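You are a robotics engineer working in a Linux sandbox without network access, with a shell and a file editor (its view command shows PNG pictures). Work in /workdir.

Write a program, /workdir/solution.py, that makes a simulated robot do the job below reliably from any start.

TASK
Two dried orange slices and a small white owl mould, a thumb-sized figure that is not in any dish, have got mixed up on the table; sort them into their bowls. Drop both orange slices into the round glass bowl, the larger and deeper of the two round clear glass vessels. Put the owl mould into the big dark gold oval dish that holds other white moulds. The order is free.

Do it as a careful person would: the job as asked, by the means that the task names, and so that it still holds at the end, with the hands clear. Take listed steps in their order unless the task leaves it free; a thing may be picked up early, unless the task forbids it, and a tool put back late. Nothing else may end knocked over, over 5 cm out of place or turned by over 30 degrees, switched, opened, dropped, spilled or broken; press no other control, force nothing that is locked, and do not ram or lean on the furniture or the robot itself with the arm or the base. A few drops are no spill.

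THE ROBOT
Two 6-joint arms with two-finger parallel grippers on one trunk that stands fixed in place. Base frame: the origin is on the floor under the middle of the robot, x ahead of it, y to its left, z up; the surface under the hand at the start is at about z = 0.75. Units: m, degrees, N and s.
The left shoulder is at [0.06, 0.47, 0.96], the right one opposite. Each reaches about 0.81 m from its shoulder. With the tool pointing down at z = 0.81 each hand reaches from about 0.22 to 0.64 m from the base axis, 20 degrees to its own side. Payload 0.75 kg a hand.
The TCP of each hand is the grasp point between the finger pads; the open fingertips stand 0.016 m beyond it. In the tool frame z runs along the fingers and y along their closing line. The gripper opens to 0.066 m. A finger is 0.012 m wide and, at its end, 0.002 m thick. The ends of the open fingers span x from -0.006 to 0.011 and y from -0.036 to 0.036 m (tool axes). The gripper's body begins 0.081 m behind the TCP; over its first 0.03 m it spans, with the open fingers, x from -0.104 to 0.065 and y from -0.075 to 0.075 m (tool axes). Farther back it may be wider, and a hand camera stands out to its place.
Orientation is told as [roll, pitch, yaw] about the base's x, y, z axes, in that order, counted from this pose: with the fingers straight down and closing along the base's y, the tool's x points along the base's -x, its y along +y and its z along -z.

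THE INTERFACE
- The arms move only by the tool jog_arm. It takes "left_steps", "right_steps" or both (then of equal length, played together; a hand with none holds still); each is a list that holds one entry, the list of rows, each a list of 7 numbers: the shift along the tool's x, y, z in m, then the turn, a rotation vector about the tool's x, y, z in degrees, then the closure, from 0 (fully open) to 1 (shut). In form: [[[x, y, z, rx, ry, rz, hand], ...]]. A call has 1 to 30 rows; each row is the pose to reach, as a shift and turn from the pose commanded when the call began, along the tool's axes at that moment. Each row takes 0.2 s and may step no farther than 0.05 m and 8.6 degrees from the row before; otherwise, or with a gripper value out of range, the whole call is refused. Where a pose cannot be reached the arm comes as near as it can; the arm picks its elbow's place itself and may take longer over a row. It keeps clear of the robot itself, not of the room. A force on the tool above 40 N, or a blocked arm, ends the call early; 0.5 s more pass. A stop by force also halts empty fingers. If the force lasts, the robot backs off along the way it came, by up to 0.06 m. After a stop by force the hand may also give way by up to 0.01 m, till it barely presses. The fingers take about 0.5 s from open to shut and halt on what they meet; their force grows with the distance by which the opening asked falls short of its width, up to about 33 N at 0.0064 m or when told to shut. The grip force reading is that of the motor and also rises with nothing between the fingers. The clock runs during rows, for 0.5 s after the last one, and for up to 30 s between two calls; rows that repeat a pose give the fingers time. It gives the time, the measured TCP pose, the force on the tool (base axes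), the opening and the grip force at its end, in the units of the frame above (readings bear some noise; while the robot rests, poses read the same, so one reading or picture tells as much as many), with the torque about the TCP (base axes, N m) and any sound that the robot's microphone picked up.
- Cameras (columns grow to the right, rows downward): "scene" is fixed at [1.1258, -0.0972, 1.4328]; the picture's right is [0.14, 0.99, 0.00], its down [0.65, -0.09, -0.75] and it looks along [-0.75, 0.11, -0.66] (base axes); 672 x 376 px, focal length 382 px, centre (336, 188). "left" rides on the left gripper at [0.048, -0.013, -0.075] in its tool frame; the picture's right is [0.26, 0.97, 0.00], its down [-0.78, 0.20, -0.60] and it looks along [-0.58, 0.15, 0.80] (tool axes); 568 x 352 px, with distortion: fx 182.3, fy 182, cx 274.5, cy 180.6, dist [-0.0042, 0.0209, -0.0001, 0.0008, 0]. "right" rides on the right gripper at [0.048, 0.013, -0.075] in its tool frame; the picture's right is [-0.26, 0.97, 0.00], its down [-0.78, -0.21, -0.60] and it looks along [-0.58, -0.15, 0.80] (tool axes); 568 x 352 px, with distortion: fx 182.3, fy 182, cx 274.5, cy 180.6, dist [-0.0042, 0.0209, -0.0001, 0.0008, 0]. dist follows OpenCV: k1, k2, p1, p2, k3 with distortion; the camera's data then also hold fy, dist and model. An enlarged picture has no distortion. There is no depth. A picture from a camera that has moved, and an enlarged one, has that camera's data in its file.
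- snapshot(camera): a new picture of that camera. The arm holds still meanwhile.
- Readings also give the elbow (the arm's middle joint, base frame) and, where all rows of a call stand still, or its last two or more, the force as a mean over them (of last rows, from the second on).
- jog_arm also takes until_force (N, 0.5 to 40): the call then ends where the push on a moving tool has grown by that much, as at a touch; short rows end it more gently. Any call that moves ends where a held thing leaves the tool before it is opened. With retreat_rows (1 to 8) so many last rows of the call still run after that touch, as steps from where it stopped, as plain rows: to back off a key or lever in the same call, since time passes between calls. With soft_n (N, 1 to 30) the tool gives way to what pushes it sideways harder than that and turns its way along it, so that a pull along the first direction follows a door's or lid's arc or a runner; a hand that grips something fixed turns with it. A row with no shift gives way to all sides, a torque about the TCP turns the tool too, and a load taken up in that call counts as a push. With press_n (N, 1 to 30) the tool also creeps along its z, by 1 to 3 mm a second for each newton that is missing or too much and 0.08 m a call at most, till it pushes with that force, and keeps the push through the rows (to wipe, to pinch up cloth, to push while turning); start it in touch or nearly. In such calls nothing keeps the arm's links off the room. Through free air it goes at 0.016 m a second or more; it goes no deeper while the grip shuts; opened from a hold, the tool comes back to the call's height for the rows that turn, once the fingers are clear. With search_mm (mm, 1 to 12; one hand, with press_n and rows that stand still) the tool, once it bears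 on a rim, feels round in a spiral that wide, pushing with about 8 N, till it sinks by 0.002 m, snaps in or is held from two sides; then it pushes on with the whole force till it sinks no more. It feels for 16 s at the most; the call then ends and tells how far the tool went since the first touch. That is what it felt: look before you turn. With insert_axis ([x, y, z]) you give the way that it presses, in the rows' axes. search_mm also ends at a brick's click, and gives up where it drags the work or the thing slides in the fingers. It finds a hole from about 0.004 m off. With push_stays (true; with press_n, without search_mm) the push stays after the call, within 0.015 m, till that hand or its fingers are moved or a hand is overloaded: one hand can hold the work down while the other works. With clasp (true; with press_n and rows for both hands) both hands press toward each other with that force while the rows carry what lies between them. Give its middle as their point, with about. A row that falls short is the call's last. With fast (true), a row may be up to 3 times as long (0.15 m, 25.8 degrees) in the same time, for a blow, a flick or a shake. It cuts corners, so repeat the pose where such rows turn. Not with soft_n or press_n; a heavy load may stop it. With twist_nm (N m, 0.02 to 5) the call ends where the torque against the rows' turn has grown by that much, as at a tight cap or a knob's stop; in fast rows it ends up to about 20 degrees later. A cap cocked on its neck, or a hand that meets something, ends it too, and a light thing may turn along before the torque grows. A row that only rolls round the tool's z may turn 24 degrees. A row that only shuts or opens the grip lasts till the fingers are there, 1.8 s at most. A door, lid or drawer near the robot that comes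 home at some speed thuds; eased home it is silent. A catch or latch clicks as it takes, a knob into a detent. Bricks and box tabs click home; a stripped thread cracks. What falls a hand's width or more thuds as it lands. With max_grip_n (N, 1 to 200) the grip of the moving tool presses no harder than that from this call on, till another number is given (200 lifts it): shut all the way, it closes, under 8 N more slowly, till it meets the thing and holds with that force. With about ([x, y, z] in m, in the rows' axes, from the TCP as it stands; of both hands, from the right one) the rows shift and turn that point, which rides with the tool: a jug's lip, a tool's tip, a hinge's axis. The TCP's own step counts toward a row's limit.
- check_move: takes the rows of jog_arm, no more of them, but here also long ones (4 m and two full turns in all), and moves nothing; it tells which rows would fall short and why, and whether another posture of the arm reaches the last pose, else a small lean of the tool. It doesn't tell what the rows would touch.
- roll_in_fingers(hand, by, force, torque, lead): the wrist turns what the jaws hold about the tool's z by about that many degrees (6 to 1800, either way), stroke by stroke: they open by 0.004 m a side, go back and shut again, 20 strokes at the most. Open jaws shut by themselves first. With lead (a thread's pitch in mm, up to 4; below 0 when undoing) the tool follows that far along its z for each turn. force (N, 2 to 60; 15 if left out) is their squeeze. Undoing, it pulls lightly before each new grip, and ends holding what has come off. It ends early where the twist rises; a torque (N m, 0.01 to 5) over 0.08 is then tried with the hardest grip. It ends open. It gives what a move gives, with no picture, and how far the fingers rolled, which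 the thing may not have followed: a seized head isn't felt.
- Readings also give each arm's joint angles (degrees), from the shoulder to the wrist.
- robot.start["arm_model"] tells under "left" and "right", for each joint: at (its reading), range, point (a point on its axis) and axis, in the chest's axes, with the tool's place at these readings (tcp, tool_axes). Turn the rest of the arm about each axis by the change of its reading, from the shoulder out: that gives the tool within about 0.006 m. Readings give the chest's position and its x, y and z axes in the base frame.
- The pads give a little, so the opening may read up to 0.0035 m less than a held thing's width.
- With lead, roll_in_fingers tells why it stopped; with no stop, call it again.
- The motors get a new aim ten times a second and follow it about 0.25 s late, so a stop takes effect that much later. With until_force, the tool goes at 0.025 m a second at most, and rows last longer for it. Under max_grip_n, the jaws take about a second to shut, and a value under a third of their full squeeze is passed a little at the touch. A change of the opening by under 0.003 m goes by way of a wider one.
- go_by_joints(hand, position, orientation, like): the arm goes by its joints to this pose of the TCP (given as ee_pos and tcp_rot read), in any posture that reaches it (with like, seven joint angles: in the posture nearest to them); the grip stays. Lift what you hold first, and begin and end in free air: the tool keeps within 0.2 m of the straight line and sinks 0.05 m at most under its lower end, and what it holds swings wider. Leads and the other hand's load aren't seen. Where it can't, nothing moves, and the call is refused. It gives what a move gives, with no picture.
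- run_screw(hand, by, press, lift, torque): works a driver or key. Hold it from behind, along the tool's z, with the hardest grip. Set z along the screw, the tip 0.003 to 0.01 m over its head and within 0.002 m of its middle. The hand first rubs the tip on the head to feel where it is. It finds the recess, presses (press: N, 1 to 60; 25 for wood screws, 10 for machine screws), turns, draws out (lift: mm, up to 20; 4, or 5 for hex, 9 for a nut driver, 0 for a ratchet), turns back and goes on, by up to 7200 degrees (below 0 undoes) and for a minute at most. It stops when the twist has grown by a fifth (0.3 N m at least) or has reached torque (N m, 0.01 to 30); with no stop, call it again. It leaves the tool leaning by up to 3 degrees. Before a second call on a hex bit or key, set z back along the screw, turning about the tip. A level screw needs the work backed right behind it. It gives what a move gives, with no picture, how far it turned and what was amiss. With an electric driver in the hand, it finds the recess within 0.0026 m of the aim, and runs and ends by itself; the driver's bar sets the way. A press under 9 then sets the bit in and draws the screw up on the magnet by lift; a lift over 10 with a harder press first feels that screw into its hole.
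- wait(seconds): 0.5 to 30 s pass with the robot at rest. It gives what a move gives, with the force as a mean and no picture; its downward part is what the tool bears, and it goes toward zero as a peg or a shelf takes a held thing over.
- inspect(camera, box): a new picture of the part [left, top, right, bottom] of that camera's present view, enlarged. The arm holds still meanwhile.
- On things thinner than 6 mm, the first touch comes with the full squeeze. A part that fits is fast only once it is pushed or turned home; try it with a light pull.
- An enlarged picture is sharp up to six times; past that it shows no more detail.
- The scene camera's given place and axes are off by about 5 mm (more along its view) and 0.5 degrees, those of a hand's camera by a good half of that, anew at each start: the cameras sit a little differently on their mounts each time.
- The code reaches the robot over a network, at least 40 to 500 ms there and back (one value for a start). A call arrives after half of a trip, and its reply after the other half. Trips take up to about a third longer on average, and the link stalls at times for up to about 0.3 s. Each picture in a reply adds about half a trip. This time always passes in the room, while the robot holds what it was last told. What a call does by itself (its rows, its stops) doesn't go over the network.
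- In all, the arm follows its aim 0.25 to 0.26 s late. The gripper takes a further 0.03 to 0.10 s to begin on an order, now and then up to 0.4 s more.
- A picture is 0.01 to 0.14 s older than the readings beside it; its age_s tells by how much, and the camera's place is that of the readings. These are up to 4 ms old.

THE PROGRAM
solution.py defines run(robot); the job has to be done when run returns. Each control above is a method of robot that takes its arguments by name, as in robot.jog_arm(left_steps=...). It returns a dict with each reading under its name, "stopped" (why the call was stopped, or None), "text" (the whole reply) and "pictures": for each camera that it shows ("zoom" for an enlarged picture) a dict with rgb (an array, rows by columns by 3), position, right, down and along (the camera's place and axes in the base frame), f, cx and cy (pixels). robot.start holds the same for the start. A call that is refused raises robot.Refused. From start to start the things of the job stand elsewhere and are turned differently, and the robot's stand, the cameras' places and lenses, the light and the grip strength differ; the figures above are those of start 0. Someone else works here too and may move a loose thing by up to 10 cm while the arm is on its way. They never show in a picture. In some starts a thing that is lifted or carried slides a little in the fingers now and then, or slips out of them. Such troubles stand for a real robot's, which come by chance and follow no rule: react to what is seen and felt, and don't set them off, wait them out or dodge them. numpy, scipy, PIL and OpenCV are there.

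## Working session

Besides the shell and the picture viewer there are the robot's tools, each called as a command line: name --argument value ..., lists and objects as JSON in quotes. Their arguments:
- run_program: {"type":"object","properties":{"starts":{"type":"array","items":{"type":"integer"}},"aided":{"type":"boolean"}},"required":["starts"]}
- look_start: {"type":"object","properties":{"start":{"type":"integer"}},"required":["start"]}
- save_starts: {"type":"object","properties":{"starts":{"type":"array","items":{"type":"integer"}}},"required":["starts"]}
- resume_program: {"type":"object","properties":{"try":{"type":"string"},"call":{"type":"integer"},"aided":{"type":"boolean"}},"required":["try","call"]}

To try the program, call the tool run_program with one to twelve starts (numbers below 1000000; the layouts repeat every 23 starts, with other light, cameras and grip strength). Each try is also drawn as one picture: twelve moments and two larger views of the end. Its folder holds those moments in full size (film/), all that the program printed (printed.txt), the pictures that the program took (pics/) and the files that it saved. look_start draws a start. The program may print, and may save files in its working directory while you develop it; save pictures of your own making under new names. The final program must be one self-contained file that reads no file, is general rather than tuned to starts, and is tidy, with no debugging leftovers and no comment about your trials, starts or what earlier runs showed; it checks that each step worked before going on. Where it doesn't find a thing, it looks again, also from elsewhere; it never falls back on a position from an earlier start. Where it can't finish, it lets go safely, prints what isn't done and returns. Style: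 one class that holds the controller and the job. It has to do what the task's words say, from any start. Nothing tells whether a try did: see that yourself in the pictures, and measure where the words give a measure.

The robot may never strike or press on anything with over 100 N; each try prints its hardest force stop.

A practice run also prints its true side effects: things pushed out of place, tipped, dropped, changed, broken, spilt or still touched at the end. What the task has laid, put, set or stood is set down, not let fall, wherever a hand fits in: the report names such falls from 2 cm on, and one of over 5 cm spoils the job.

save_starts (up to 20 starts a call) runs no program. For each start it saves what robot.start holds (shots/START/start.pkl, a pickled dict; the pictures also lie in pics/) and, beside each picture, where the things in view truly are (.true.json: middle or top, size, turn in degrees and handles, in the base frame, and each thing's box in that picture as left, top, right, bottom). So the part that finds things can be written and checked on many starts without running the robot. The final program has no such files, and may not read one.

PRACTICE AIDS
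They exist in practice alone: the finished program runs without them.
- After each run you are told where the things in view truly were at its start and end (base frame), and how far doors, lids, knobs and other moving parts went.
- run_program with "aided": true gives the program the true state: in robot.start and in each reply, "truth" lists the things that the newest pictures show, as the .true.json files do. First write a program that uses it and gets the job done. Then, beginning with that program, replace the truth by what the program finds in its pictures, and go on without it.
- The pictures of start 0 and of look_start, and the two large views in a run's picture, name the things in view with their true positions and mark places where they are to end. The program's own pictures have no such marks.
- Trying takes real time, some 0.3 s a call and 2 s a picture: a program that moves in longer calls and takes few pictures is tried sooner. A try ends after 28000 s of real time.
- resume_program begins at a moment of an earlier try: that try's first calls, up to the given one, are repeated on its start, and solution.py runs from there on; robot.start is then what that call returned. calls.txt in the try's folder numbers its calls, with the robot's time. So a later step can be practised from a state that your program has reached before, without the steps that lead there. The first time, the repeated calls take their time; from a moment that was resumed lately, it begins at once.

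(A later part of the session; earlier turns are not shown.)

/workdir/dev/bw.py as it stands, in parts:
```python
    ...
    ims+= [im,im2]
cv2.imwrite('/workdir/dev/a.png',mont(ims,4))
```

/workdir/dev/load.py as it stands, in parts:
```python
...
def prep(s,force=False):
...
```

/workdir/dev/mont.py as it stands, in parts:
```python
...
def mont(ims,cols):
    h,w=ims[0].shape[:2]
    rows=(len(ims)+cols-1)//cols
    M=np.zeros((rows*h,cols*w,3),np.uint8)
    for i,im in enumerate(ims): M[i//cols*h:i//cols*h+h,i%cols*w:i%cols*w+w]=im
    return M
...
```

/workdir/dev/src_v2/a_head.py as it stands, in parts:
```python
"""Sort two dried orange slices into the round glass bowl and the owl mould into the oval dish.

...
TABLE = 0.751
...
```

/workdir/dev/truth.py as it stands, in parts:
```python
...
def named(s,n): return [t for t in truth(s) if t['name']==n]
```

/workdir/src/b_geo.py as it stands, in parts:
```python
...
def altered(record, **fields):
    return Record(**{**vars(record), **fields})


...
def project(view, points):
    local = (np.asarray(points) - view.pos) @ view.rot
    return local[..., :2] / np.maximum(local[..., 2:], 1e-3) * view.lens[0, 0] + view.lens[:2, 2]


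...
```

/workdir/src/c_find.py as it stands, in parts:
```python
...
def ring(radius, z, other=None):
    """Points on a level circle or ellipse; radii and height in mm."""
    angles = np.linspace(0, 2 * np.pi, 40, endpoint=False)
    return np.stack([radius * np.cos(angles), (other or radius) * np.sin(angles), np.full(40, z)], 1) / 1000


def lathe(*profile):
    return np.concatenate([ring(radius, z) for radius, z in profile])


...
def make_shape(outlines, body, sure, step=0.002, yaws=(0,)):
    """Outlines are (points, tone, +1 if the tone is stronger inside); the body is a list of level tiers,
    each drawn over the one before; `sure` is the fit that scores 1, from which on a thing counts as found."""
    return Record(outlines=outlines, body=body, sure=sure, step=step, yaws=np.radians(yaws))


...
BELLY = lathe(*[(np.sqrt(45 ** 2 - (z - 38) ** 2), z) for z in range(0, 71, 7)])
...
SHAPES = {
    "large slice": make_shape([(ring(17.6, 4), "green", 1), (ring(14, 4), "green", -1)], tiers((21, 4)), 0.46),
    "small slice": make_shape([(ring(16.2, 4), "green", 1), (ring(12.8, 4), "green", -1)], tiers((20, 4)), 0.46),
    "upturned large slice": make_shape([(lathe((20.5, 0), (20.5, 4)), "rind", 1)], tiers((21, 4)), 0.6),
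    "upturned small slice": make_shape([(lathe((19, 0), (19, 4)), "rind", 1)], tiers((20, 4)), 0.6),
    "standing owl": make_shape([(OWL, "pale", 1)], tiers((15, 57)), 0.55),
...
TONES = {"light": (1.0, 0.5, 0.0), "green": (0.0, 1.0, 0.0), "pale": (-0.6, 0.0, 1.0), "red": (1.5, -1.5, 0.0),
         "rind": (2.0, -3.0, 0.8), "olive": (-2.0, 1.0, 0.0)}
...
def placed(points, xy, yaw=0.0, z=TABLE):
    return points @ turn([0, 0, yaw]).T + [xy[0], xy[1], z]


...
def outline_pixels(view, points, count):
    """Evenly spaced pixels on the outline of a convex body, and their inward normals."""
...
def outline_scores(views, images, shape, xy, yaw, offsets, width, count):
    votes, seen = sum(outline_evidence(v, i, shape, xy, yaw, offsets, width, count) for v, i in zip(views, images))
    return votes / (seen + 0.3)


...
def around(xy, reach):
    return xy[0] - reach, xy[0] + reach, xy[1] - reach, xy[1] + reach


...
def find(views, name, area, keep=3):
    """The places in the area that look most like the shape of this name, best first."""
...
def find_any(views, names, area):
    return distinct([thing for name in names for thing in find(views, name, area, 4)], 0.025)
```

```bash
cd /workdir && cat dev/truth.py dev/mont.py; cat > dev/data.py <<'E'
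exec(open('/workdir/dev/load.py').read())
import re
def runs(): 
    out={}
    for d in sorted(glob.glob('/workdir/runs/01[5-9]_start*')+glob.glob('/workdir/runs/02*_start*')):
        if os.path.exists(d+'/views.pkl'): out[os.path.basename(d)]=int(d.split('start')[1])
    return out
def survey_views(run):
    V=pickle.load(open(f'/workdir/runs/{run}/views.pkl','rb'))
    later=[v['view'] for v in V[1:] if v['hand']=='scene']
    sc=altered(V[0]['view'],pos=later[0].pos,rot=later[0].rot)
    return [sc]+[v['view'] for v in V[1:7]],V
def crop(v,P,size=200,k=0.7):
    P=project(v,P); c=P.mean(0); r=np.ptp(P,axis=0).max()*k; h=size/2
    M=np.array([[h/r,0,h-c[0]*h/r],[0,h/r,h-c[1]*h/r]])
    return cv2.warpAffine(np.ascontiguousarray(v.rgb[:,:,::-1]*(v.mask[...,None]>0)),M,(size,size),flags=cv2.INTER_CUBIC),M
E
python3 - <<'E'
exec(open('/workdir/dev/data.py').read())
R={}
for r,s in runs().items(): R[s]=r
print(R)
ims=[]
for s in sorted(R):
    V,_=survey_views(R[s]); xy=np.array(named(s,'round glass bowl')[0]['centre'][:2])
    im,_=crop(V[0],placed(BELLY,xy),220); cv2.putText(im,str(s),(3,16),0,0.55,(0,255,0),2); ims.append(im)
cv2.imwrite('/workdir/dev/a.png',mont(ims,6))
E
```

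```text
import json,numpy as np,os
def truth(s):
    T={}
    for k in (s%23,s%23+23):
        if not os.path.exists(f'/workdir/shots/{k}'): continue
        for c in ['scene','left','right']:
            for t in json.load(open(f'/workdir/shots/{k}/pics/000_{c}.true.json'))['things']:
                T.setdefault((t['name'],tuple(np.round(t['centre'],2))),t)
    return list(T.values())
def named(s,n): return [t for t in truth(s) if t['name']==n]
import sys,pickle,numpy as np,cv2
def mont(ims,cols):
    h,w=ims[0].shape[:2]
    rows=(len(ims)+cols-1)//cols
    M=np.zeros((rows*h,cols*w,3),np.uint8)
    for i,im in enumerate(ims): M[i//cols*h:i//cols*h+h,i%cols*w:i%cols*w+w]=im
    return M
if __name__=='__main__':
    cam=sys.argv[1]; ss=list(map(int,sys.argv[3:]))
    ims=[]
    for s in ss:
        im=pickle.load(open(f'shots/{s}/start.pkl','rb'))['pictures'][cam]['rgb'][:,:,::-1].copy()
        cv2.putText(im,str(s),(5,20),0,0.7,(0,255,0),2); ims.append(im)
    cv2.imwrite(sys.argv[2],mont(ims,3))
{2: '016_start2', 4: '016_start4', 8: '016_start8', 10: '017_start10', 11: '017_start11', 12: '017_start12', 5: '017_start5', 6: '017_start6', 9: '017_start9', 13: '018_start13', 14: '018_start14', 15: '018_start15', 16: '018_start16', 17: '018_start17', 18: '018_start18', 19: '018_start19', 20: '018_start20', 21: '018_start21', 22: '018_start22'}
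```

View /workdir/dev/a.png

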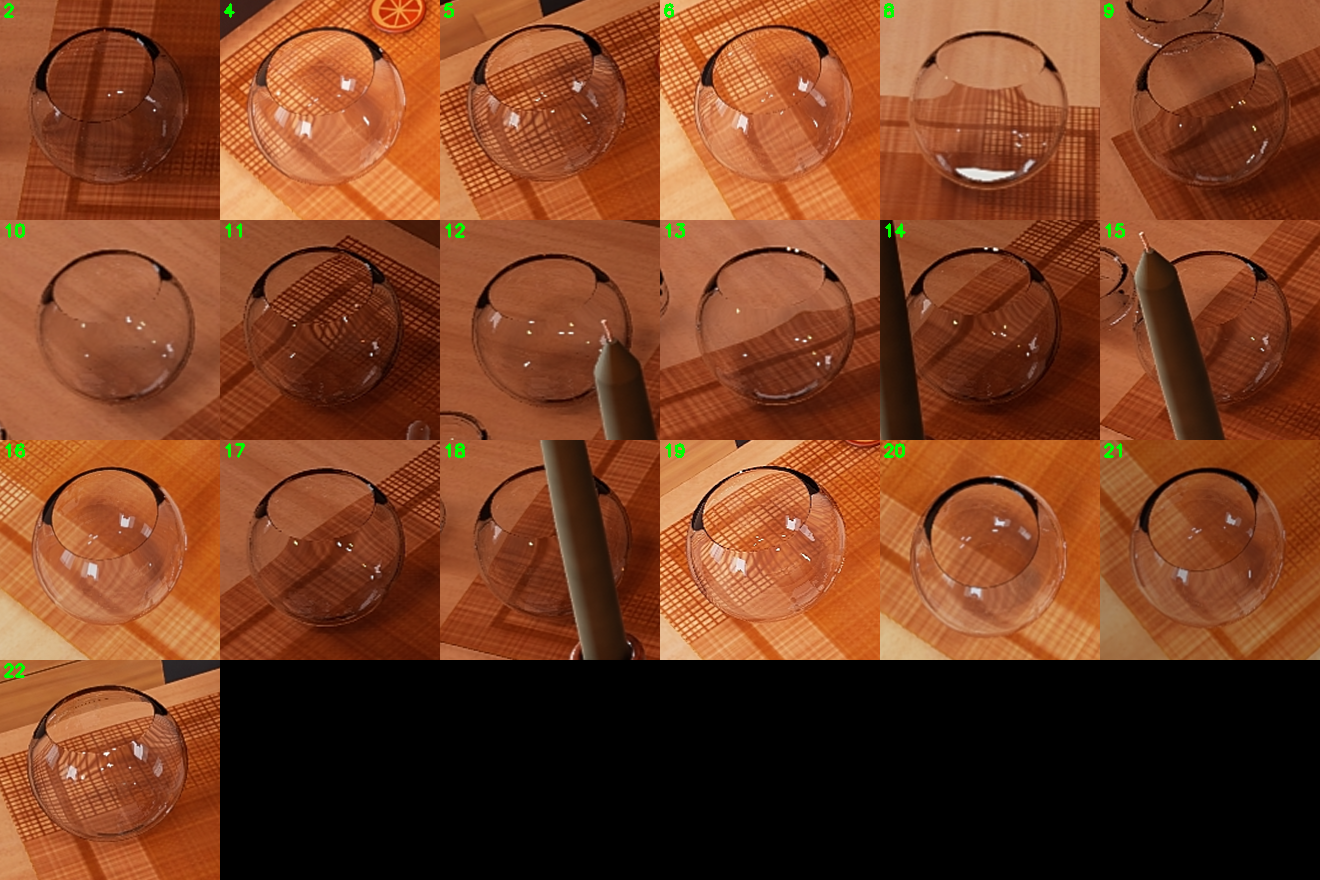

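```bash
cd /workdir && python3 - <<'E'
exec(open('/workdir/dev/data.py').read())
ims=[]
for r in ['017_start10','018_start15','017_start12','018_start18','018_start16','017_start5']:
    s=int(r.split('start')[1]); S,V=survey_views(r); xy=np.array(named(s,'round glass bowl')[0]['centre'][:2])
    near=[v['view'] for v in V[7:] if v['hand']!='scene' and np.linalg.norm(v['pose'][0][:2]-xy)<0.03 and v['pose'][0][2]<0.95]
    L=[S[4],S[5],S[6]]+near[:3]
    for v in L+[S[0]]*(6-len(L)):
        im,_=crop(v,placed(BELLY,xy),220,0.6); cv2.putText(im,str(s),(3,16),0,0.55,(0,255,0),2); ims.append(im)
cv2.imwrite('/workdir/dev/a.png',mont(ims,6))
E
```

```text
(no output)
```

View /workdir/dev/a.png

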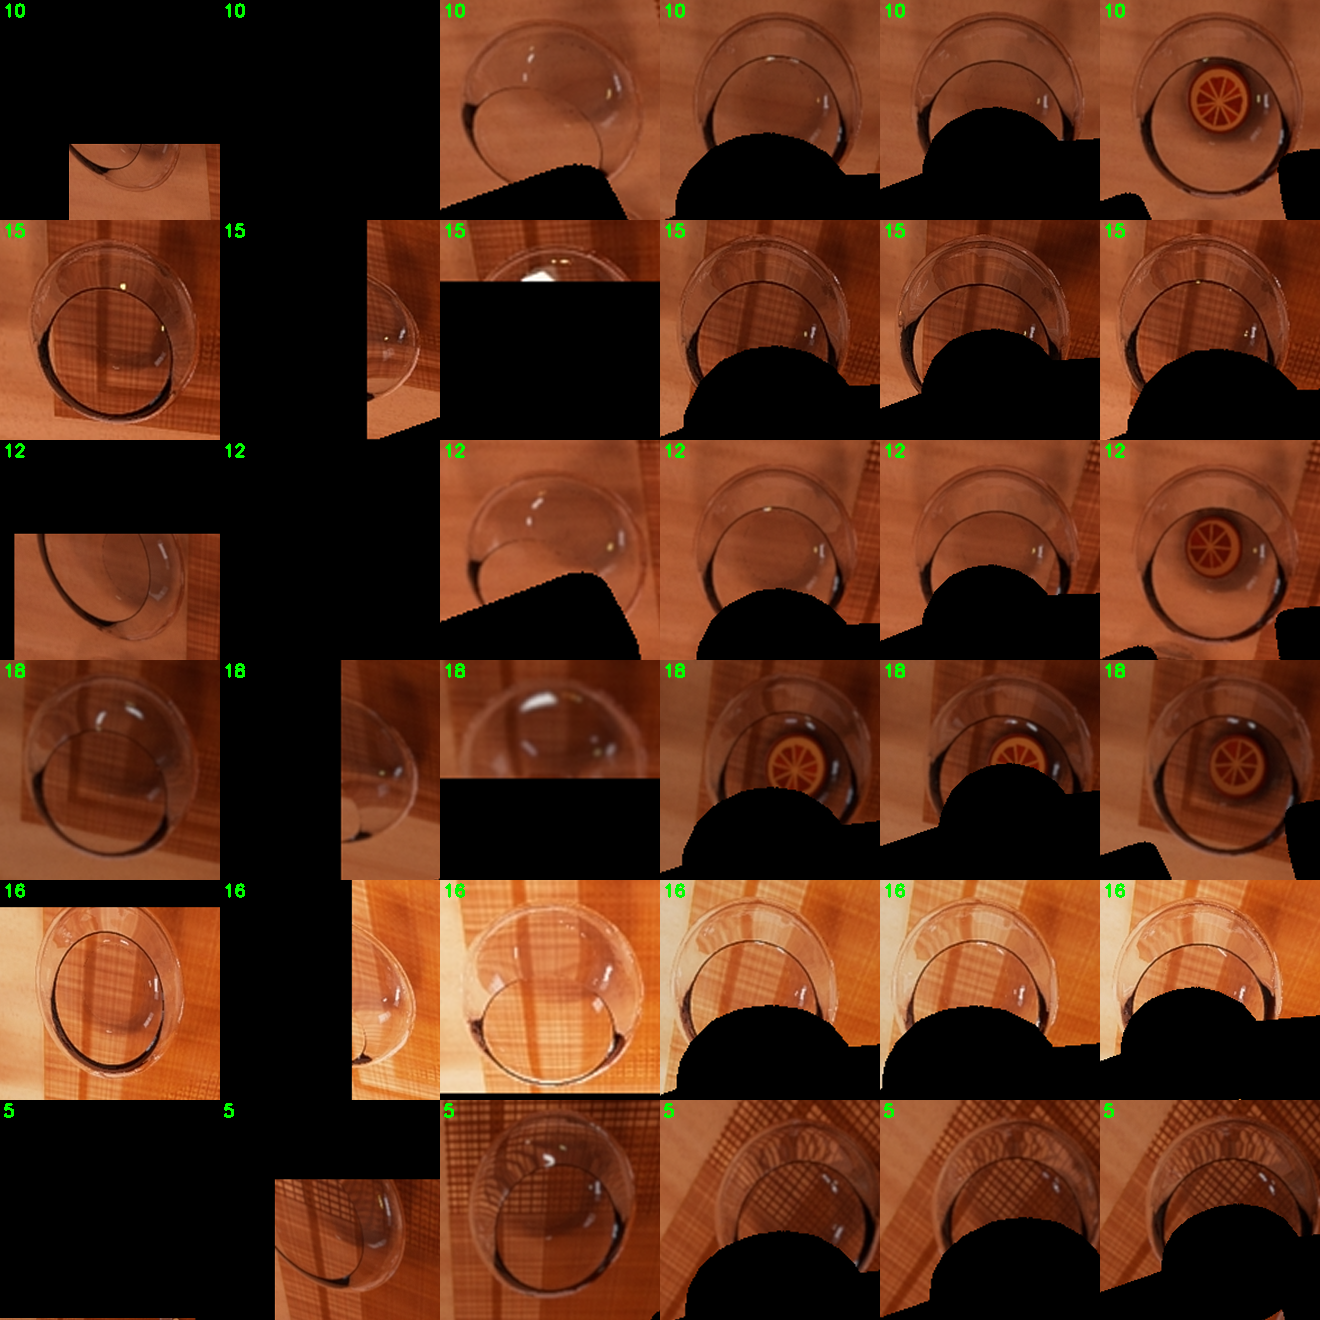

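```bash
cd /workdir && cat > dev/mkset.py <<'E'
exec(open('/workdir/dev/data.py').read())
D=[]
R={}
for r,s in runs().items(): R[s]=r
for s,r in sorted(R.items()):
    S,V=survey_views(r); xy=np.array(named(s,'round glass bowl')[0]['centre'][:2])
    D.append(dict(s=s,kind='scene',v=S[0],xy=xy))
    for v in S[1:]: D.append(dict(s=s,kind='far',v=v,xy=xy))
    near=[v for v in V[7:] if v['hand']!='scene' and np.linalg.norm(v['pose'][0][:2]-xy)<0.03 and v['pose'][0][2]<0.95 and v['opening']<0.042]
    for v in near[:4]: D.append(dict(s=s,kind='near',v=v['view'],xy=xy))
    other=[v for v in V[7:] if v['hand']!='scene' and np.linalg.norm(v['pose'][0][:2]-xy)>0.1 and 0.88<v['pose'][0][2]<0.95]
    for v in other[:3]: D.append(dict(s=s,kind='other',v=v['view'],xy=xy,at=v['pose'][0][:2]))
for s in (0,1,3,7):
    S=prep(s); xy=np.array(named(s,'round glass bowl')[0]['centre'][:2])
    D.append(dict(s=s,kind='scene',v=S[0],xy=xy))
    for v in S[1:]: D.append(dict(s=s,kind='far',v=v,xy=xy))
pickle.dump(D,open('/workdir/dev/bowlset.pkl','wb'))
from collections import Counter; print(Counter(d['kind'] for d in D)); print({d['kind']:(d['v'].rgb.shape,d['v'].lens[0,0]) for d in D})
E
python3 dev/mkset.py
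cat > dev/bx.py <<'E'
exec(open('/workdir/dev/data.py').read())
cv2.setNumThreads(1)
_tone=tone_image
P=dict(pre=0.7,eps=1.0,sm=1.0,tones=['light'])
def tone_image(view,tone,step):
    if tone!='lines': return _tone(view,tone,step)
    L=np.log(view.rgb+np.float32([25,15,12])); J=0
    for t in P['tones']:
        g=cv2.GaussianBlur(L@np.float32(TONES[t]),(0,0),P['pre'])
        gy,gx=np.gradient(g); J=J+np.dstack([gx*gx-gy*gy,2*gx*gy,gx*gx+gy*gy])
    px=P['sm']*step*view.lens[0,0]/(1.2*(view.pos[2]-TABLE))
    if P.get('first'):
        J=cv2.GaussianBlur(J,(0,0),P['first']); eps=P['eps']*np.median(J[...,2][view.mask>0])
        out=cv2.GaussianBlur(J[...,:2]/(J[...,2:]+eps),(0,0),max(0.5,0.45*px))
    else:
        J=cv2.GaussianBlur(J,(0,0),max(0.8,0.45*px)); eps=P['eps']*np.median(J[...,2][view.mask>0])
        out=J[...,:2]/(J[...,2:]+eps)
    return np.where(view.mask[...,None]>0,out,np.float32(np.nan))
def outline_evidence(view, images, shape, xy, yaw, offsets, width, count):
    votes = []
    for points, tone, sign in shape.outlines:
        points = placed(points, xy, yaw)
        middle = points.mean(0)
        depth, centre = (middle - view.pos) @ view.rot[:, 2], project(view, middle)
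        if depth < 0.03:
            return np.zeros((2, len(offsets)))
        pixels, inward = outline_pixels(view, points, count)
        sh=(project(view, middle + offsets) - centre)[:, None]
        if tone=='lines':
            values = cv2.remap(images[tone], (sh+pixels).astype(np.float32), None, cv2.INTER_LINEAR, borderValue=(np.nan,)*2)
            votes.append(sign*(values[...,0]*(inward[:,0]**2-inward[:,1]**2)+values[...,1]*2*inward[:,0]*inward[:,1]))
            continue
        across = inward * max(0.8, width * view.lens[0, 0] / depth)
        places = sh + np.r_[pixels + across, pixels - across]
        values = cv2.remap(images[tone], places.astype(np.float32), None, cv2.INTER_LINEAR, borderValue=np.nan)
        votes.append(np.tanh(sign * (values[:, :count] - values[:, count:]) / 0.25))
    votes = np.concatenate(votes, 1)
    return np.stack([np.nan_to_num(votes).mean(1), np.isfinite(votes).mean(1)])
D=pickle.load(open('/workdir/dev/bowlset.pkl','rb'))
WORK=(0.17,0.80,-0.45,0.45)
def visible(v,xy):
    p=project(v,placed(ring(30,72),xy)).round().astype(int); h,w=v.mask.shape
    ok=(p[:,0]>=0)&(p[:,0]<w)&(p[:,1]>=0)&(p[:,1]<h)
    return v.mask[p[ok,1],p[ok,0]].sum()/40
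E
cat > dev/bx1.py <<'E'
exec(open('/workdir/dev/bx.py').read())
# radial profiles of the line measure round the fitted rim, to fix the model's sizes
old=SHAPES['bowl']
for kind in ('scene','far','near'):
    prof=[];profb=[]
    for d in D:
        if d['kind']!=kind or visible(d['v'],d['xy'])<0.35: continue
        v=d['v']; F=find([v],'bowl',around(d['xy'],0.012),1)
        if F[0].score<1.2: continue
        im=[{'lines':tone_image(v,'lines',0.0006)}]
        f=lambda pts:outline_scores([v],im,make_shape([(pts,'lines',1)],[],1),F[0].xy,0,np.zeros((1,3)),0,120)[0]
        prof.append([f(ring(r,72)) for r in np.arange(27,35.1,1)])
        profb.append([f(lathe(*[(np.sqrt(r**2-(z-38)**2),z) for z in range(0,71,7)])) for r in np.arange(40,48.1,1)])
    print(kind,len(prof),'rim 27..35',np.mean(prof,0).round(2),'belly 40..48',np.mean(profb,0).round(2))
E
python3 dev/bx1.py
```

```text
Counter({'far': 137, 'near': 73, 'other': 57, 'scene': 23})
{'scene': ((686, 1355, 3), np.float64(1277.5)), 'far': ((351, 568, 3), np.float64(366.4)), 'near': ((351, 568, 3), np.float64(244.5)), 'other': ((351, 568, 3), np.float64(244.5))}
scene 21 rim 27..35 [0.26 0.36 0.47 0.49 0.47 0.39 0.26 0.16 0.12] belly 40..48 [0.27 0.37 0.47 0.53 0.55 0.55 0.5  0.37 0.24]
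far 29 rim 27..35 [0.15 0.3  0.46 0.56 0.56 0.51 0.36 0.2  0.14] belly 40..48 [0.35 0.39 0.44 0.49 0.51 0.51 0.45 0.28 0.12]
near 60 rim 27..35 [0.08 0.16 0.37 0.53 0.57 0.46 0.14 0.01 0.  ] belly 40..48 [0.25 0.33 0.44 0.52 0.53 0.48 0.38 0.2  0.03]
```

```bash
cd /workdir && cat > dev/bx2.py <<'E'
exec(open('/workdir/dev/bx.py').read())
def belly(r): return lathe(*[(np.sqrt(r**2-(z-38)**2),z) for z in range(0,71,7)])
RI,RO,RM=ring(29.6,72),ring(31.7,72),ring(30.6,72)
VAR={
 'old':([(RI,'light',1),(RO,'light',-1),(BELLY,'pale',1)],0.0015),
 'L':([(RM,'lines',1),(belly(44),'lines',1)],0.002),
 'L+':([(RM,'lines',1),(belly(44),'lines',1),(RI,'light',1),(RO,'light',-1)],0.002),
 'L+1':([(RM,'lines',1),(belly(44),'lines',1),(RI,'light',1),(RO,'light',-1)],0.0015),
}
def test(name,**k):
    P.update(k); SHAPES['bowl']=make_shape(VAR[name][0],[],1,VAR[name][1]); t0=time.time()
    res={}
    for d in D:
        v=d['v']; vis=visible(v,d['xy']); kind=d['kind']
        if kind=='far' and d['s']%3: continue
        area=WORK if kind in('scene','far') else around(d.get('at',d['xy']),0.06)
        F=find([v],'bowl',area,4)
        tr=[f.score for f in F if np.linalg.norm(f.xy-d['xy'])<0.02]; fa=[f.score for f in F if np.linalg.norm(f.xy-d['xy'])>=0.02]
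        r=res.setdefault(kind,([],[]))
        if vis>(0.6 if kind=='far' else 0.3) and kind!='other': r[0].append((max(tr,default=0),d['s']))
        r[1].append((max(fa,default=0),d['s']))
    print(name,k,f'{time.time()-t0:.0f}s')
    for kind,(t,f) in res.items():
        print('  ',kind,'true low',' '.join(f'{a:.2f}({s})' for a,s in sorted(t)[:5]),f'med {np.median([a for a,_ in t]) if t else 0:.2f}','| false high',' '.join(f'{a:.2f}({s})' for a,s in sorted(f)[::-1][:4]),flush=True)
if __name__=='__main__':
    for a in sys.argv[1:]: eval(f'test({a})')
E
(timeout 550 python3 dev/bx2.py "'old'" "'L+'" > /tmp/o1 &  timeout 550 python3 dev/bx2.py "'L'" "'L',first=1.0" > /tmp/o2; wait); cat /tmp/o1 /tmp/o2
```

```text
old {} 103s
   scene true low 0.00(10) 0.23(18) 0.26(15) 0.29(20) 0.29(12) med 0.34 | false high 0.22(8) 0.19(12) 0.19(18) 0.19(19)
   near true low 0.17(20) 0.18(14) 0.18(20) 0.20(15) 0.21(15) med 0.34 | false high 0.16(8) 0.15(10) 0.15(22) 0.15(10)
   other true low  med 0.00 | false high 0.17(13) 0.16(20) 0.16(19) 0.15(4)
   far true low 0.00(0) 0.00(21) 0.27(6) 0.30(18) 0.32(6) med 0.32 | false high 0.28(0) 0.28(6) 0.26(9) 0.26(9)
L+ {} 84s
   scene true low 0.22(18) 0.31(15) 0.39(11) 0.39(14) 0.41(12) med 0.44 | false high 0.29(16) 0.25(3) 0.25(4) 0.25(13)
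   near true low 0.25(4) 0.39(17) 0.42(5) 0.42(17) 0.42(21) med 0.52 | false high 0.26(16) 0.26(12) 0.26(20) 0.26(5)
   other true low  med 0.00 | false high 0.20(20) 0.17(9) 0.16(19) 0.16(19)
   far true low 0.38(6) 0.43(21) 0.48(6) 0.48(6) 0.49(18) med 0.49 | false high 0.33(15) 0.32(0) 0.31(12) 0.30(0)
L {} 51s
   scene true low 0.00(18) 0.35(15) 0.48(11) 0.52(13) 0.52(3) med 0.55 | false high 0.41(15) 0.41(6) 0.40(7) 0.39(4)
   near true low 0.48(4) 0.48(4) 0.50(22) 0.52(19) 0.52(8) med 0.57 | false high 0.41(16) 0.40(12) 0.39(20) 0.39(5)
   other true low  med 0.00 | false high 0.22(10) 0.22(11) 0.20(20) 0.20(18)
   far true low 0.41(6) 0.55(6) 0.58(3) 0.58(18) 0.62(9) med 0.62 | false high 0.43(15) 0.42(0) 0.39(9) 0.38(21)
L {'first': 1.0} 55s
   scene true low 0.00(18) 0.35(15) 0.47(11) 0.50(13) 0.51(3) med 0.54 | false high 0.42(15) 0.41(6) 0.40(7) 0.40(3)
   near true low 0.29(4) 0.48(4) 0.49(22) 0.50(8) 0.51(5) med 0.57 | false high 0.41(16) 0.39(15) 0.39(5) 0.38(20)
   other true low  med 0.00 | false high 0.22(10) 0.21(11) 0.19(22) 0.19(2)
   far true low 0.40(6) 0.55(6) 0.57(3) 0.58(18) 0.62(21) med 0.62 | false high 0.43(15) 0.41(0) 0.39(9) 0.38(18)
```

```bash
cd /workdir && cat > dev/bx3.py <<'E'
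import sys; args=sys.argv[1:]; sys.argv=sys.argv[:1]
exec(open('/workdir/dev/bx2.py').read())
name=args[0]; SHAPES['bowl']=make_shape(VAR[name][0],[],1,VAR[name][1])
for s in range(23):
    V=[d for d in D if d['s']==s and d['kind'] in('scene','far')]; xy=V[0]['xy']; t0=time.time()
    F=find([d['v'] for d in V],'bowl',WORK,4); dt=time.time()-t0
    G=find([V[0]['v']],'bowl',WORK,3)
    f=lambda F:' | '.join(f'{f.score:.2f}'+(' OK' if np.linalg.norm(f.xy-xy)<0.012 else f' ({f.xy[0]:.2f},{f.xy[1]:.2f})' if np.linalg.norm(f.xy-xy)>0.07 else f' ~{np.linalg.norm(f.xy-xy)*1000:.0f}') for f in F)
    print(s,f'{dt:.1f}s',f(F),'   SCENE',f(G),flush=True)
E
(timeout 550 python3 dev/bx3.py L > /tmp/o1 &  timeout 550 python3 dev/bx3.py L+ > /tmp/o2; wait); cat /tmp/o1 /tmp/o2
```

```text
0 3.4s 0.62 OK | 0.28 (0.65,0.46) | 0.25 (0.71,0.05) | 0.24 (0.68,0.38)    SCENE 0.54 OK | 0.36 (0.70,0.05) | 0.32 (0.65,0.46)
1 3.1s 0.58 OK | 0.31 (0.40,0.45) | 0.30 (0.49,0.13) | 0.27 (0.60,0.22)    SCENE 0.57 OK | 0.31 (0.40,0.45) | 0.30 (0.43,0.44)
2 3.2s 0.66 OK | 0.35 (0.62,0.00) | 0.31 (0.61,-0.01) | 0.29 (0.68,-0.08)    SCENE 0.58 OK | 0.36 (0.63,0.01) | 0.34 (0.63,-0.15)
3 3.4s 0.56 OK | 0.33 (0.68,0.11) | 0.27 (0.68,-0.05) | 0.26 (0.72,0.02)    SCENE 0.52 OK | 0.38 (0.68,0.11) | 0.37 (0.67,0.10)
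4 2.8s 0.65 OK | 0.32 (0.57,0.01) | 0.29 (0.52,0.43) | 0.27 (0.77,0.18)    SCENE 0.56 OK | 0.39 (0.57,0.01) | 0.30 (0.52,0.42)
5 3.1s 0.61 OK | 0.28 (0.61,0.07) | 0.26 (0.63,0.08) | 0.24 (0.64,0.43)    SCENE 0.53 OK | 0.39 (0.62,0.08) | 0.38 (0.62,0.07)
6 2.9s 0.66 OK | 0.33 (0.68,0.08) | 0.26 (0.71,0.14) | 0.26 (0.69,0.42)    SCENE 0.57 OK | 0.41 (0.68,0.08) | 0.32 (0.47,0.04)
7 3.1s 0.58 OK | 0.34 (0.70,0.14) | 0.30 (0.71,0.15) | 0.25 (0.62,0.12)    SCENE 0.54 OK | 0.40 (0.70,0.14) | 0.36 (0.48,0.06)
8 3.5s 0.66 OK | 0.28 (0.66,0.12) | 0.24 (0.69,0.18) | 0.22 (0.35,-0.44)    SCENE 0.58 OK | 0.39 (0.66,0.18) | 0.29 (0.70,0.11)
9 3.3s 0.60 OK | 0.28 (0.63,0.40) | 0.28 (0.49,0.09) | 0.26 (0.64,0.38)    SCENE 0.57 OK | 0.34 (0.66,0.10) | 0.34 (0.49,0.09)
10 2.9s 0.66 OK | 0.30 (0.67,-0.08) | 0.28 (0.67,0.07) | 0.26 (0.72,0.13)    SCENE 0.58 OK | 0.37 (0.67,0.09) | 0.36 (0.67,-0.08)
11 2.9s 0.60 OK | 0.29 (0.63,0.09) | 0.29 (0.62,0.07) | 0.25 (0.63,-0.08)    SCENE 0.48 OK | 0.37 (0.63,0.09) | 0.33 (0.44,0.08)
12 3.3s 0.63 OK | 0.31 (0.70,0.08) | 0.28 (0.73,0.13) | 0.27 (0.69,-0.08)    SCENE 0.54 OK | 0.38 (0.70,0.08) | 0.30 (0.69,-0.08)
13 3.2s 0.63 OK | 0.31 (0.63,0.11) | 0.30 (0.78,0.11) | 0.29 (0.61,0.11)    SCENE 0.52 OK | 0.38 (0.61,0.11) | 0.31 (0.48,-0.26)
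14 2.8s 0.62 OK | 0.33 (0.65,0.09) | 0.27 (0.44,0.08) | 0.27 (0.65,0.23)    SCENE 0.55 OK | 0.36 (0.43,0.00) | 0.35 (0.65,0.08)
15 3.0s 0.56 OK | 0.30 (0.69,0.08) | 0.29 (0.68,0.07) | 0.26 (0.68,-0.08)    SCENE 0.41 (0.69,0.08) | 0.35 OK | 0.35 ~64
16 3.6s 0.67 OK | 0.30 (0.67,0.01) | 0.28 (0.61,0.43) | 0.23 (0.64,0.44)    SCENE 0.65 OK | 0.35 (0.53,-0.36) | 0.32 (0.67,0.01)
17 3.0s 0.63 OK | 0.29 (0.67,0.08) | 0.27 (0.69,0.09) | 0.27 (0.49,0.08)    SCENE 0.57 OK | 0.35 (0.69,0.09) | 0.33 (0.50,0.08)
18 3.2s 0.51 OK | 0.34 (0.70,0.08) | 0.30 (0.77,0.43) | 0.25 (0.77,0.33)    SCENE 0.39 (0.70,0.08) | 0.30 (0.77,0.43) | 0.28 (0.55,-0.30)
19 3.1s 0.61 OK | 0.32 (0.63,0.02) | 0.27 (0.61,0.45) | 0.26 (0.57,0.44)    SCENE 0.53 OK | 0.36 (0.63,0.02) | 0.33 (0.42,-0.01)
20 3.2s 0.67 OK | 0.30 (0.61,0.02) | 0.30 (0.59,0.46) | 0.29 (0.56,0.45)    SCENE 0.66 OK | 0.39 (0.45,0.09) | 0.33 (0.61,0.02)
21 3.4s 0.66 OK | 0.34 (0.67,0.03) | 0.30 (0.66,0.02) | 0.29 (0.62,0.45)    SCENE 0.65 OK | 0.39 (0.67,0.03) | 0.33 (0.66,0.02)
22 3.4s 0.52 OK | 0.32 (0.70,0.02) | 0.29 (0.73,0.08) | 0.27 (0.69,0.45)    SCENE 0.55 OK | 0.32 (0.70,0.02) | 0.32 (0.69,0.45)
0 5.6s 0.50 OK | 0.18 (0.70,0.05) | 0.16 (0.60,0.09) | 0.15 (0.57,-0.07)    SCENE 0.44 OK | 0.21 (0.70,0.05) | 0.20 (0.31,-0.26)
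1 4.8s 0.46 OK | 0.20 (0.50,0.13) | 0.18 (0.40,0.45) | 0.18 (0.60,0.23)    SCENE 0.51 OK | 0.17 (0.43,0.44) | 0.16 (0.65,0.31)
2 5.7s 0.52 OK | 0.22 (0.61,0.00) | 0.21 (0.64,0.02) | 0.18 (0.44,0.04)    SCENE 0.48 OK | 0.22 (0.64,0.02) | 0.21 (0.49,-0.37)
3 6.3s 0.49 OK | 0.23 (0.68,0.12) | 0.18 (0.21,-0.26) | 0.16 (0.72,0.16)    SCENE 0.44 OK | 0.25 (0.68,0.12) | 0.23 (0.54,-0.26)
4 6.3s 0.60 OK | 0.22 (0.57,0.01) | 0.21 (0.77,0.18) | 0.18 (0.52,0.42)    SCENE 0.48 OK | 0.25 (0.57,0.01) | 0.22 (0.42,-0.36)
5 6.1s 0.50 OK | 0.18 (0.63,0.08) | 0.17 (0.61,0.07) | 0.16 (0.65,0.14)    SCENE 0.47 OK | 0.23 (0.63,0.08) | 0.22 (0.61,0.07)
6 6.1s 0.54 OK | 0.20 (0.68,0.08) | 0.19 (0.71,0.14) | 0.14 (0.65,0.42)    SCENE 0.49 OK | 0.23 (0.68,0.08) | 0.20 (0.71,0.14)
7 5.5s 0.49 OK | 0.21 (0.72,0.15) | 0.19 (0.71,0.14) | 0.17 (0.76,0.05)    SCENE 0.41 OK | 0.23 (0.55,-0.23) | 0.22 (0.47,0.06)
8 5.9s 0.57 OK | 0.20 (0.79,-0.41) | 0.19 (0.35,-0.45) | 0.18 (0.26,-0.46)    SCENE 0.44 OK | 0.22 (0.79,-0.41) | 0.22 (0.67,0.18)
9 5.8s 0.45 OK | 0.18 (0.62,0.10) | 0.18 (0.50,0.09) | 0.17 (0.63,0.40)    SCENE 0.48 OK | 0.24 (0.49,0.09) | 0.23 ~57
10 5.4s 0.47 OK | 0.20 (0.61,0.08) | 0.19 (0.67,0.09) | 0.18 (0.80,0.14)    SCENE 0.44 OK | 0.23 (0.49,0.08) | 0.22 (0.67,0.09)
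11 6.3s 0.52 OK | 0.21 (0.61,0.07) | 0.19 (0.62,0.41) | 0.18 (0.63,0.08)    SCENE 0.39 OK | 0.23 (0.48,-0.29) | 0.22 (0.63,0.08)
12 6.7s 0.49 OK | 0.19 (0.70,0.08) | 0.18 (0.67,0.07) | 0.18 (0.49,0.08)    SCENE 0.41 OK | 0.23 (0.70,0.08) | 0.21 (0.55,-0.30)
13 4.5s 0.47 OK | 0.21 (0.63,0.11) | 0.19 (0.78,0.12) | 0.18 (0.61,0.42)    SCENE 0.41 OK | 0.25 (0.62,0.11) | 0.19 (0.41,0.01)
14 4.4s 0.46 OK | 0.22 (0.67,0.09) | 0.21 (0.80,0.15) | 0.18 (0.56,0.08)    SCENE 0.39 OK | 0.23 (0.43,0.00) | 0.22 (0.67,0.09)
15 4.8s 0.53 OK | 0.18 (0.69,0.08) | 0.16 (0.68,0.07) | 0.16 (0.66,0.45)    SCENE 0.31 OK | 0.24 ~66 | 0.23 (0.69,0.08)
16 4.9s 0.54 OK | 0.18 (0.67,0.01) | 0.15 (0.61,0.43) | 0.14 (0.18,0.43)    SCENE 0.54 OK | 0.29 (0.53,-0.36) | 0.19 (0.64,0.43)
17 5.2s 0.45 OK | 0.20 (0.66,0.07) | 0.19 (0.69,0.08) | 0.18 (0.49,0.09)    SCENE 0.46 OK | 0.22 (0.69,0.08) | 0.22 (0.50,0.08)
18 4.9s 0.42 OK | 0.20 (0.70,0.08) | 0.19 (0.77,0.43) | 0.19 (0.66,0.07)    SCENE 0.22 OK | 0.22 (0.70,0.07) | 0.20 (0.55,-0.30)
19 4.5s 0.55 OK | 0.22 (0.63,0.03) | 0.18 (0.56,0.08) | 0.16 (0.61,0.44)    SCENE 0.47 OK | 0.23 (0.63,0.03) | 0.19 (0.42,-0.01)
20 5.1s 0.47 OK | 0.18 (0.61,0.02) | 0.18 (0.59,0.47) | 0.17 (0.44,0.09)    SCENE 0.46 OK | 0.24 (0.44,0.09) | 0.20 (0.61,0.02)
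21 6.3s 0.50 OK | 0.22 (0.67,0.03) | 0.18 (0.74,0.13) | 0.18 (0.66,0.02)    SCENE 0.47 OK | 0.22 (0.67,0.03) | 0.19 (0.66,0.02)
22 4.7s 0.34 OK | 0.19 (0.73,0.08) | 0.18 (0.70,0.02) | 0.17 (0.66,0.43)    SCENE 0.43 OK | 0.20 (0.55,-0.34) | 0.19 (0.73,0.08)
```

```bash
cd /workdir && for r in 017_start5 017_start12 018_start18 018_start19 018_start22 016_start4; do echo == $r; grep -B7 "!! glide" runs/$r/dev_log.txt | grep -v "sink" | cut -c1-130,200-260; done; echo; for r in runs/01[78]_start*; do echo $r $(grep -A3 "grip 0.028" $r/dev_log.txt | grep "grip\|hold\|travel" | sed 's/.*grip 0.028 /|/; s/.*hold //; s/.*travel.*//' | tr '\n' ' '); done
```

```text
== 017_start5
[135  230.4]   touch [277.9 -63.7 767. ] miss[ 1.   0.8 -0.6] rot[ 0.2 -0.1 -0.2] F[4.1 8.7 8.2] w49.2
[136  233.1]   grip 0.028 w34.4 f2.8
[136  233.1]   hold w34.4 f2.8
[137  235.5]   hold w31.8 f3.4
[138  237.6]   !! glide RuntimeError('the right arm was stopped: stopped in row 7 (right hand): the held thing left the tool; the 
== 017_start12
[ 84  151.5]   touch [313.8 -57.2 767. ] miss[-0.1  0.1 -0.5] rot[ 0.2 -0.2 -0.2] F[ -8.8 -12.9   6.6] w50.0
[ 85  153.9]   grip 0.028 w37.1 f2.2
[ 85  153.9]   hold w37.1 f2.2
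[ 86  156.3]   hold w34.6 f2.9
[ 87  159.3]   !! glide RuntimeError('the right arm was stopped: stopped in row 12 (right hand): the held thing left the tool; the
== 018_start18
[ 97  168.7]   touch [349.7  96.4 768.8] miss[ 1.4  1.8 -1.3] rot[ 0.6 -0.4 -0.1] F[-2.4 -4.2  4.8] w50.0
[ 98  171.7]   grip 0.028 w34.9 f4.3
[ 98  171.7]   hold w34.9 f4.3
[ 99  173.5]   hold w34.5 f3.3
[100  178.8]   !! glide RuntimeError('the right arm was stopped: stopped in row 24 (right hand): the held thing left the tool; the
--
[147  267.0]   touch [ 418.8 -151.8  767. ] miss[ 0.9 -0.1 -0.5] rot[ 0.1 -0.3  0.2] F[5.  2.8 8.4] w49.7
[148  269.9]   grip 0.028 w36.4 f3.9
[148  269.9]   hold w36.4 f3.9
[149  271.8]   hold w34.7 f2.8
[150  276.4]   !! glide RuntimeError('the right arm was stopped: stopped in row 19 (right hand): the held thing left the tool; the
== 018_start19
[ 86  147.2]   touch [276.2 -32.2 767. ] miss[ 0.9  1.4 -0.4] rot[ 0.2 -0.3  0.1] F[4.5 7.8 8.6] w50.1
[ 87  150.1]   grip 0.028 w35.5 f5.0
[ 87  150.1]   hold w35.5 f5.0
[ 88  151.9]   hold w34.4 f3.0
[ 89  154.8]   !! glide RuntimeError('the right arm was stopped: stopped in row 11 (right hand): the held thing left the tool; the
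== 018_start22
[101  217.6]   grip 0.028 w34.4 f3.2
[101  217.6]   hold w34.4 f3.2
[102  220.5]   hold w34.9 f5.7
[103  225.2]   hold w34.2 f3.9
[103  225.2]  travel right [ 362.3 -216.1  923. ] miss[ 0.3 -1.2  2.9] rot[ 0.2 -0.2  0.3] F[11.8 10.8 -2.3] w34.2 cpu0.1
[104  225.2]   view 17 right n 84 err [-0.9 -4.  -2.9] [-1.2  0.3 -0.9] cpu0.3
[104  225.2]   spot bowl(361,-218 y0 s2.01)  bowl(361,-218 y0 s1.82)
[105  228.6]   !! glide RuntimeError('the right arm was stopped: stopped in row 7 (right hand): the held thing left the tool; the 
== 016_start4
[ 93  157.2]  travel right [ 276.9 -226.3  923. ] miss[-1.   0.6  4.1] rot[ 0.6 -0.3  0.1] F[8.5 9.9 0.5] w32.0 cpu0.1
[ 94  157.2]   view 15 right n 38 err [-1.7 -1.4 -9.9] [-1.3 -3.3  0.8] cpu0.4
[ 94  157.2]   spot bowl(273,-225 y0 s1.66)  bowl(273,-225 y0 s2.21)
[ 95  159.6]   settle [ 275.  -222.5  874. ] miss[ 1.1  0.4 -0.1] rot[ 0.1 -0.2  0.5] F[0.3 1.4 6.8] w32.0
[ 96  159.6]   view 16 right n 83 err [ 0.3 -0.3 -9.8] [-1.6 -3.6  0.1] cpu0.3
[ 96  159.6]   spot bowl(275,-224 y0 s1.66)  bowl(275,-224 y0 s1.84)
[ 97  161.7]   settle [ 276.9 -221.4  851.9] miss[ 0.9 -0.2  0.5] rot[-0.  -0.2 -0.2] F[1.3 2.2 5.8] w32.0
[ 98  163.1]   !! glide RuntimeError('the right arm was stopped: stopped in row 4 (right hand): the held thing left the tool; the 

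runs/017_start10 |w33.9 f2.8 w33.9 f2.8 w31.6 f3.1 w31.6 f3.8 |w35.5 f4.0 w35.5 f4.0 w32.0 f3.6 w32.0 f3.0 |w36.0 f3.2 w36.0 f3.2 w35.0 f3.1 w35.0 f2.8 |w36.6 f3.0 w36.6 f3.0 w34.5 f3.2 w34.5 f3.3 |w34.6 f2.3 w34.6 f2.3 w32.3 f2.6 w32.3 f3.7
runs/017_start11 |w38.4 f3.7 w38.4 f3.7 w35.4 f2.7 w35.4 f2.0 |w32.6 f4.0 w32.6 f4.0 w32.2 f3.4 w32.2 f2.8
runs/017_start12 |w37.1 f2.2 w37.1 f2.2 w34.6 f2.9 |w34.8 f3.8 w34.8 f3.8 w31.8 f3.4 w31.8 f3.5 |w35.5 f3.2 w35.5 f3.2 w34.4 f2.8 w34.4 f2.6
runs/017_start5 |w35.3 f3.8 w35.3 f3.8 w34.8 f2.9 w35.1 f2.6 |w34.4 f2.8 w34.4 f2.8 w31.8 f3.4 |w32.4 f3.4 w32.4 f3.4 w29.9 f5.2 w29.9 f5.4
runs/017_start6 |w34.1 f2.8 w34.1 f2.8 w34.1 f3.2 w34.1 f3.8 |w33.6 f3.4 w33.6 f3.4 w32.2 f2.6 w32.2 f2.7
runs/017_start9 |w35.5 f3.5 w35.5 f3.5 w34.6 f3.4 w34.5 f3.4 |w33.3 f4.1 w33.3 f4.1 w32.0 f3.1 w32.0 f2.5
runs/018_start13 |w35.6 f3.8 w35.6 f3.8 w34.6 f2.9 w34.6 f3.5 |w36.1 f3.9 w36.1 f3.9 w32.9 f2.2 w32.0 f2.5
runs/018_start14 |w34.6 f3.3 w34.6 f3.3 w34.6 f2.9 w34.6 f3.0 |w33.9 f2.7 w33.9 f2.7 w32.4 f2.4 w32.4 f2.7
runs/018_start15 |w37.8 f3.4 w37.8 f3.4 w33.8 f3.8 w33.8 f3.5 |w34.3 f3.1 w34.3 f3.1 w34.3 f3.3 w34.3 f3.3 |w35.2 f3.6 w35.2 f3.6 w34.8 f2.6 w34.8 f2.9 |w35.0 f4.3 w35.0 f4.3 w31.6 f3.3 w31.6 f3.2 |w37.3 f4.6 w37.3 f4.6 w35.0 f2.9 w35.1 f2.3
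runs/018_start16 |w36.8 f2.2 w36.8 f2.2 w34.5 f3.6 w34.5 f3.5 |w33.9 f4.4 w33.9 f4.4 w32.5 f2.9 w32.5 f3.0
runs/018_start17 |w38.5 f3.7 w38.5 f3.7 w35.3 f2.6 w35.3 f2.8 |w33.4 f2.3 w33.4 f2.3 w32.1 f3.2 w32.1 f3.1
runs/018_start18 |w34.9 f4.3 w34.9 f4.3 w34.5 f3.3 |w36.4 f3.9 w36.4 f3.9 w34.7 f2.8 |w33.8 f4.7 w33.8 f4.7 w31.9 f2.8 w31.9 f2.9
runs/018_start19 |w35.5 f5.0 w35.5 f5.0 w34.4 f3.0 |w35.3 f3.5 w35.3 f3.5 w34.2 f3.7 w34.2 f3.1 |w33.2 f3.6 w33.2 f3.6 w31.8 f2.7 w31.8 f2.9
runs/018_start20 |w35.0 f3.2 w35.0 f3.2 w34.5 f3.6 w34.5 f3.4 |w33.7 f4.0 w33.7 f4.0 w31.5 f3.4 w31.5 f2.9
runs/018_start21 |w35.5 f3.3 w35.5 f3.3 w35.3 f2.7 w35.3 f1.7 |w33.0 f2.7 w33.0 f2.7 w32.8 f2.1 w32.8 f2.1
runs/018_start22 |w34.4 f3.2 w34.4 f3.2 w34.9 f5.7 w34.2 f3.9 |w33.0 f3.6 w33.0 f3.6 w32.0 f3.0 w32.0 f3.8
```

```bash
cd /workdir && python3 - <<'E'
exec(open('/workdir/dev/data.py').read())
ims=[]
for r,xy,c0 in [('017_start5',(0.253,-0.074),140),('017_start12',(0.492,-0.173),90)]:
    V=pickle.load(open(f'/workdir/runs/{r}/views.pkl','rb')); n=0
    for i,v in enumerate(V):
        if v['call']<c0: continue
        P=placed(ring(21,4),xy); p=project(v['view'],P.mean(0)); h,w=v['view'].mask.shape
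        if not(0<p[0]<w and 0<p[1]<h) or not v['view'].mask[int(p[1]),int(p[0])]: continue
        F=find_any([v['view']],['upturned small slice','upturned large slice'],around(xy,0.01))
        if F[0].score<0.7: continue
        im,_=crop(v['view'],P,200,1.0); cv2.putText(im,f"{i} {v['hand']} {F[0].score:.2f}",(3,16),0,0.55,(0,255,0),2); ims.append(im); n+=1
        if n==6: break
    ims+=[ims[0]*0]*(6-n)
V=pickle.load(open(f'/workdir/runs/018_start16/views.pkl','rb')); sc=[v['view'] for v in V if v['hand']=='scene'][-1]
for xy in [(0.509,0.156),(0.703,0.386),(0.603,0.464)]:
    ims.append(crop(sc,placed(ring(21,4),xy),200,1.0)[0])
cv2.imwrite('/workdir/dev/a.png',mont(ims,6))
E
```

```text
(no output)
```

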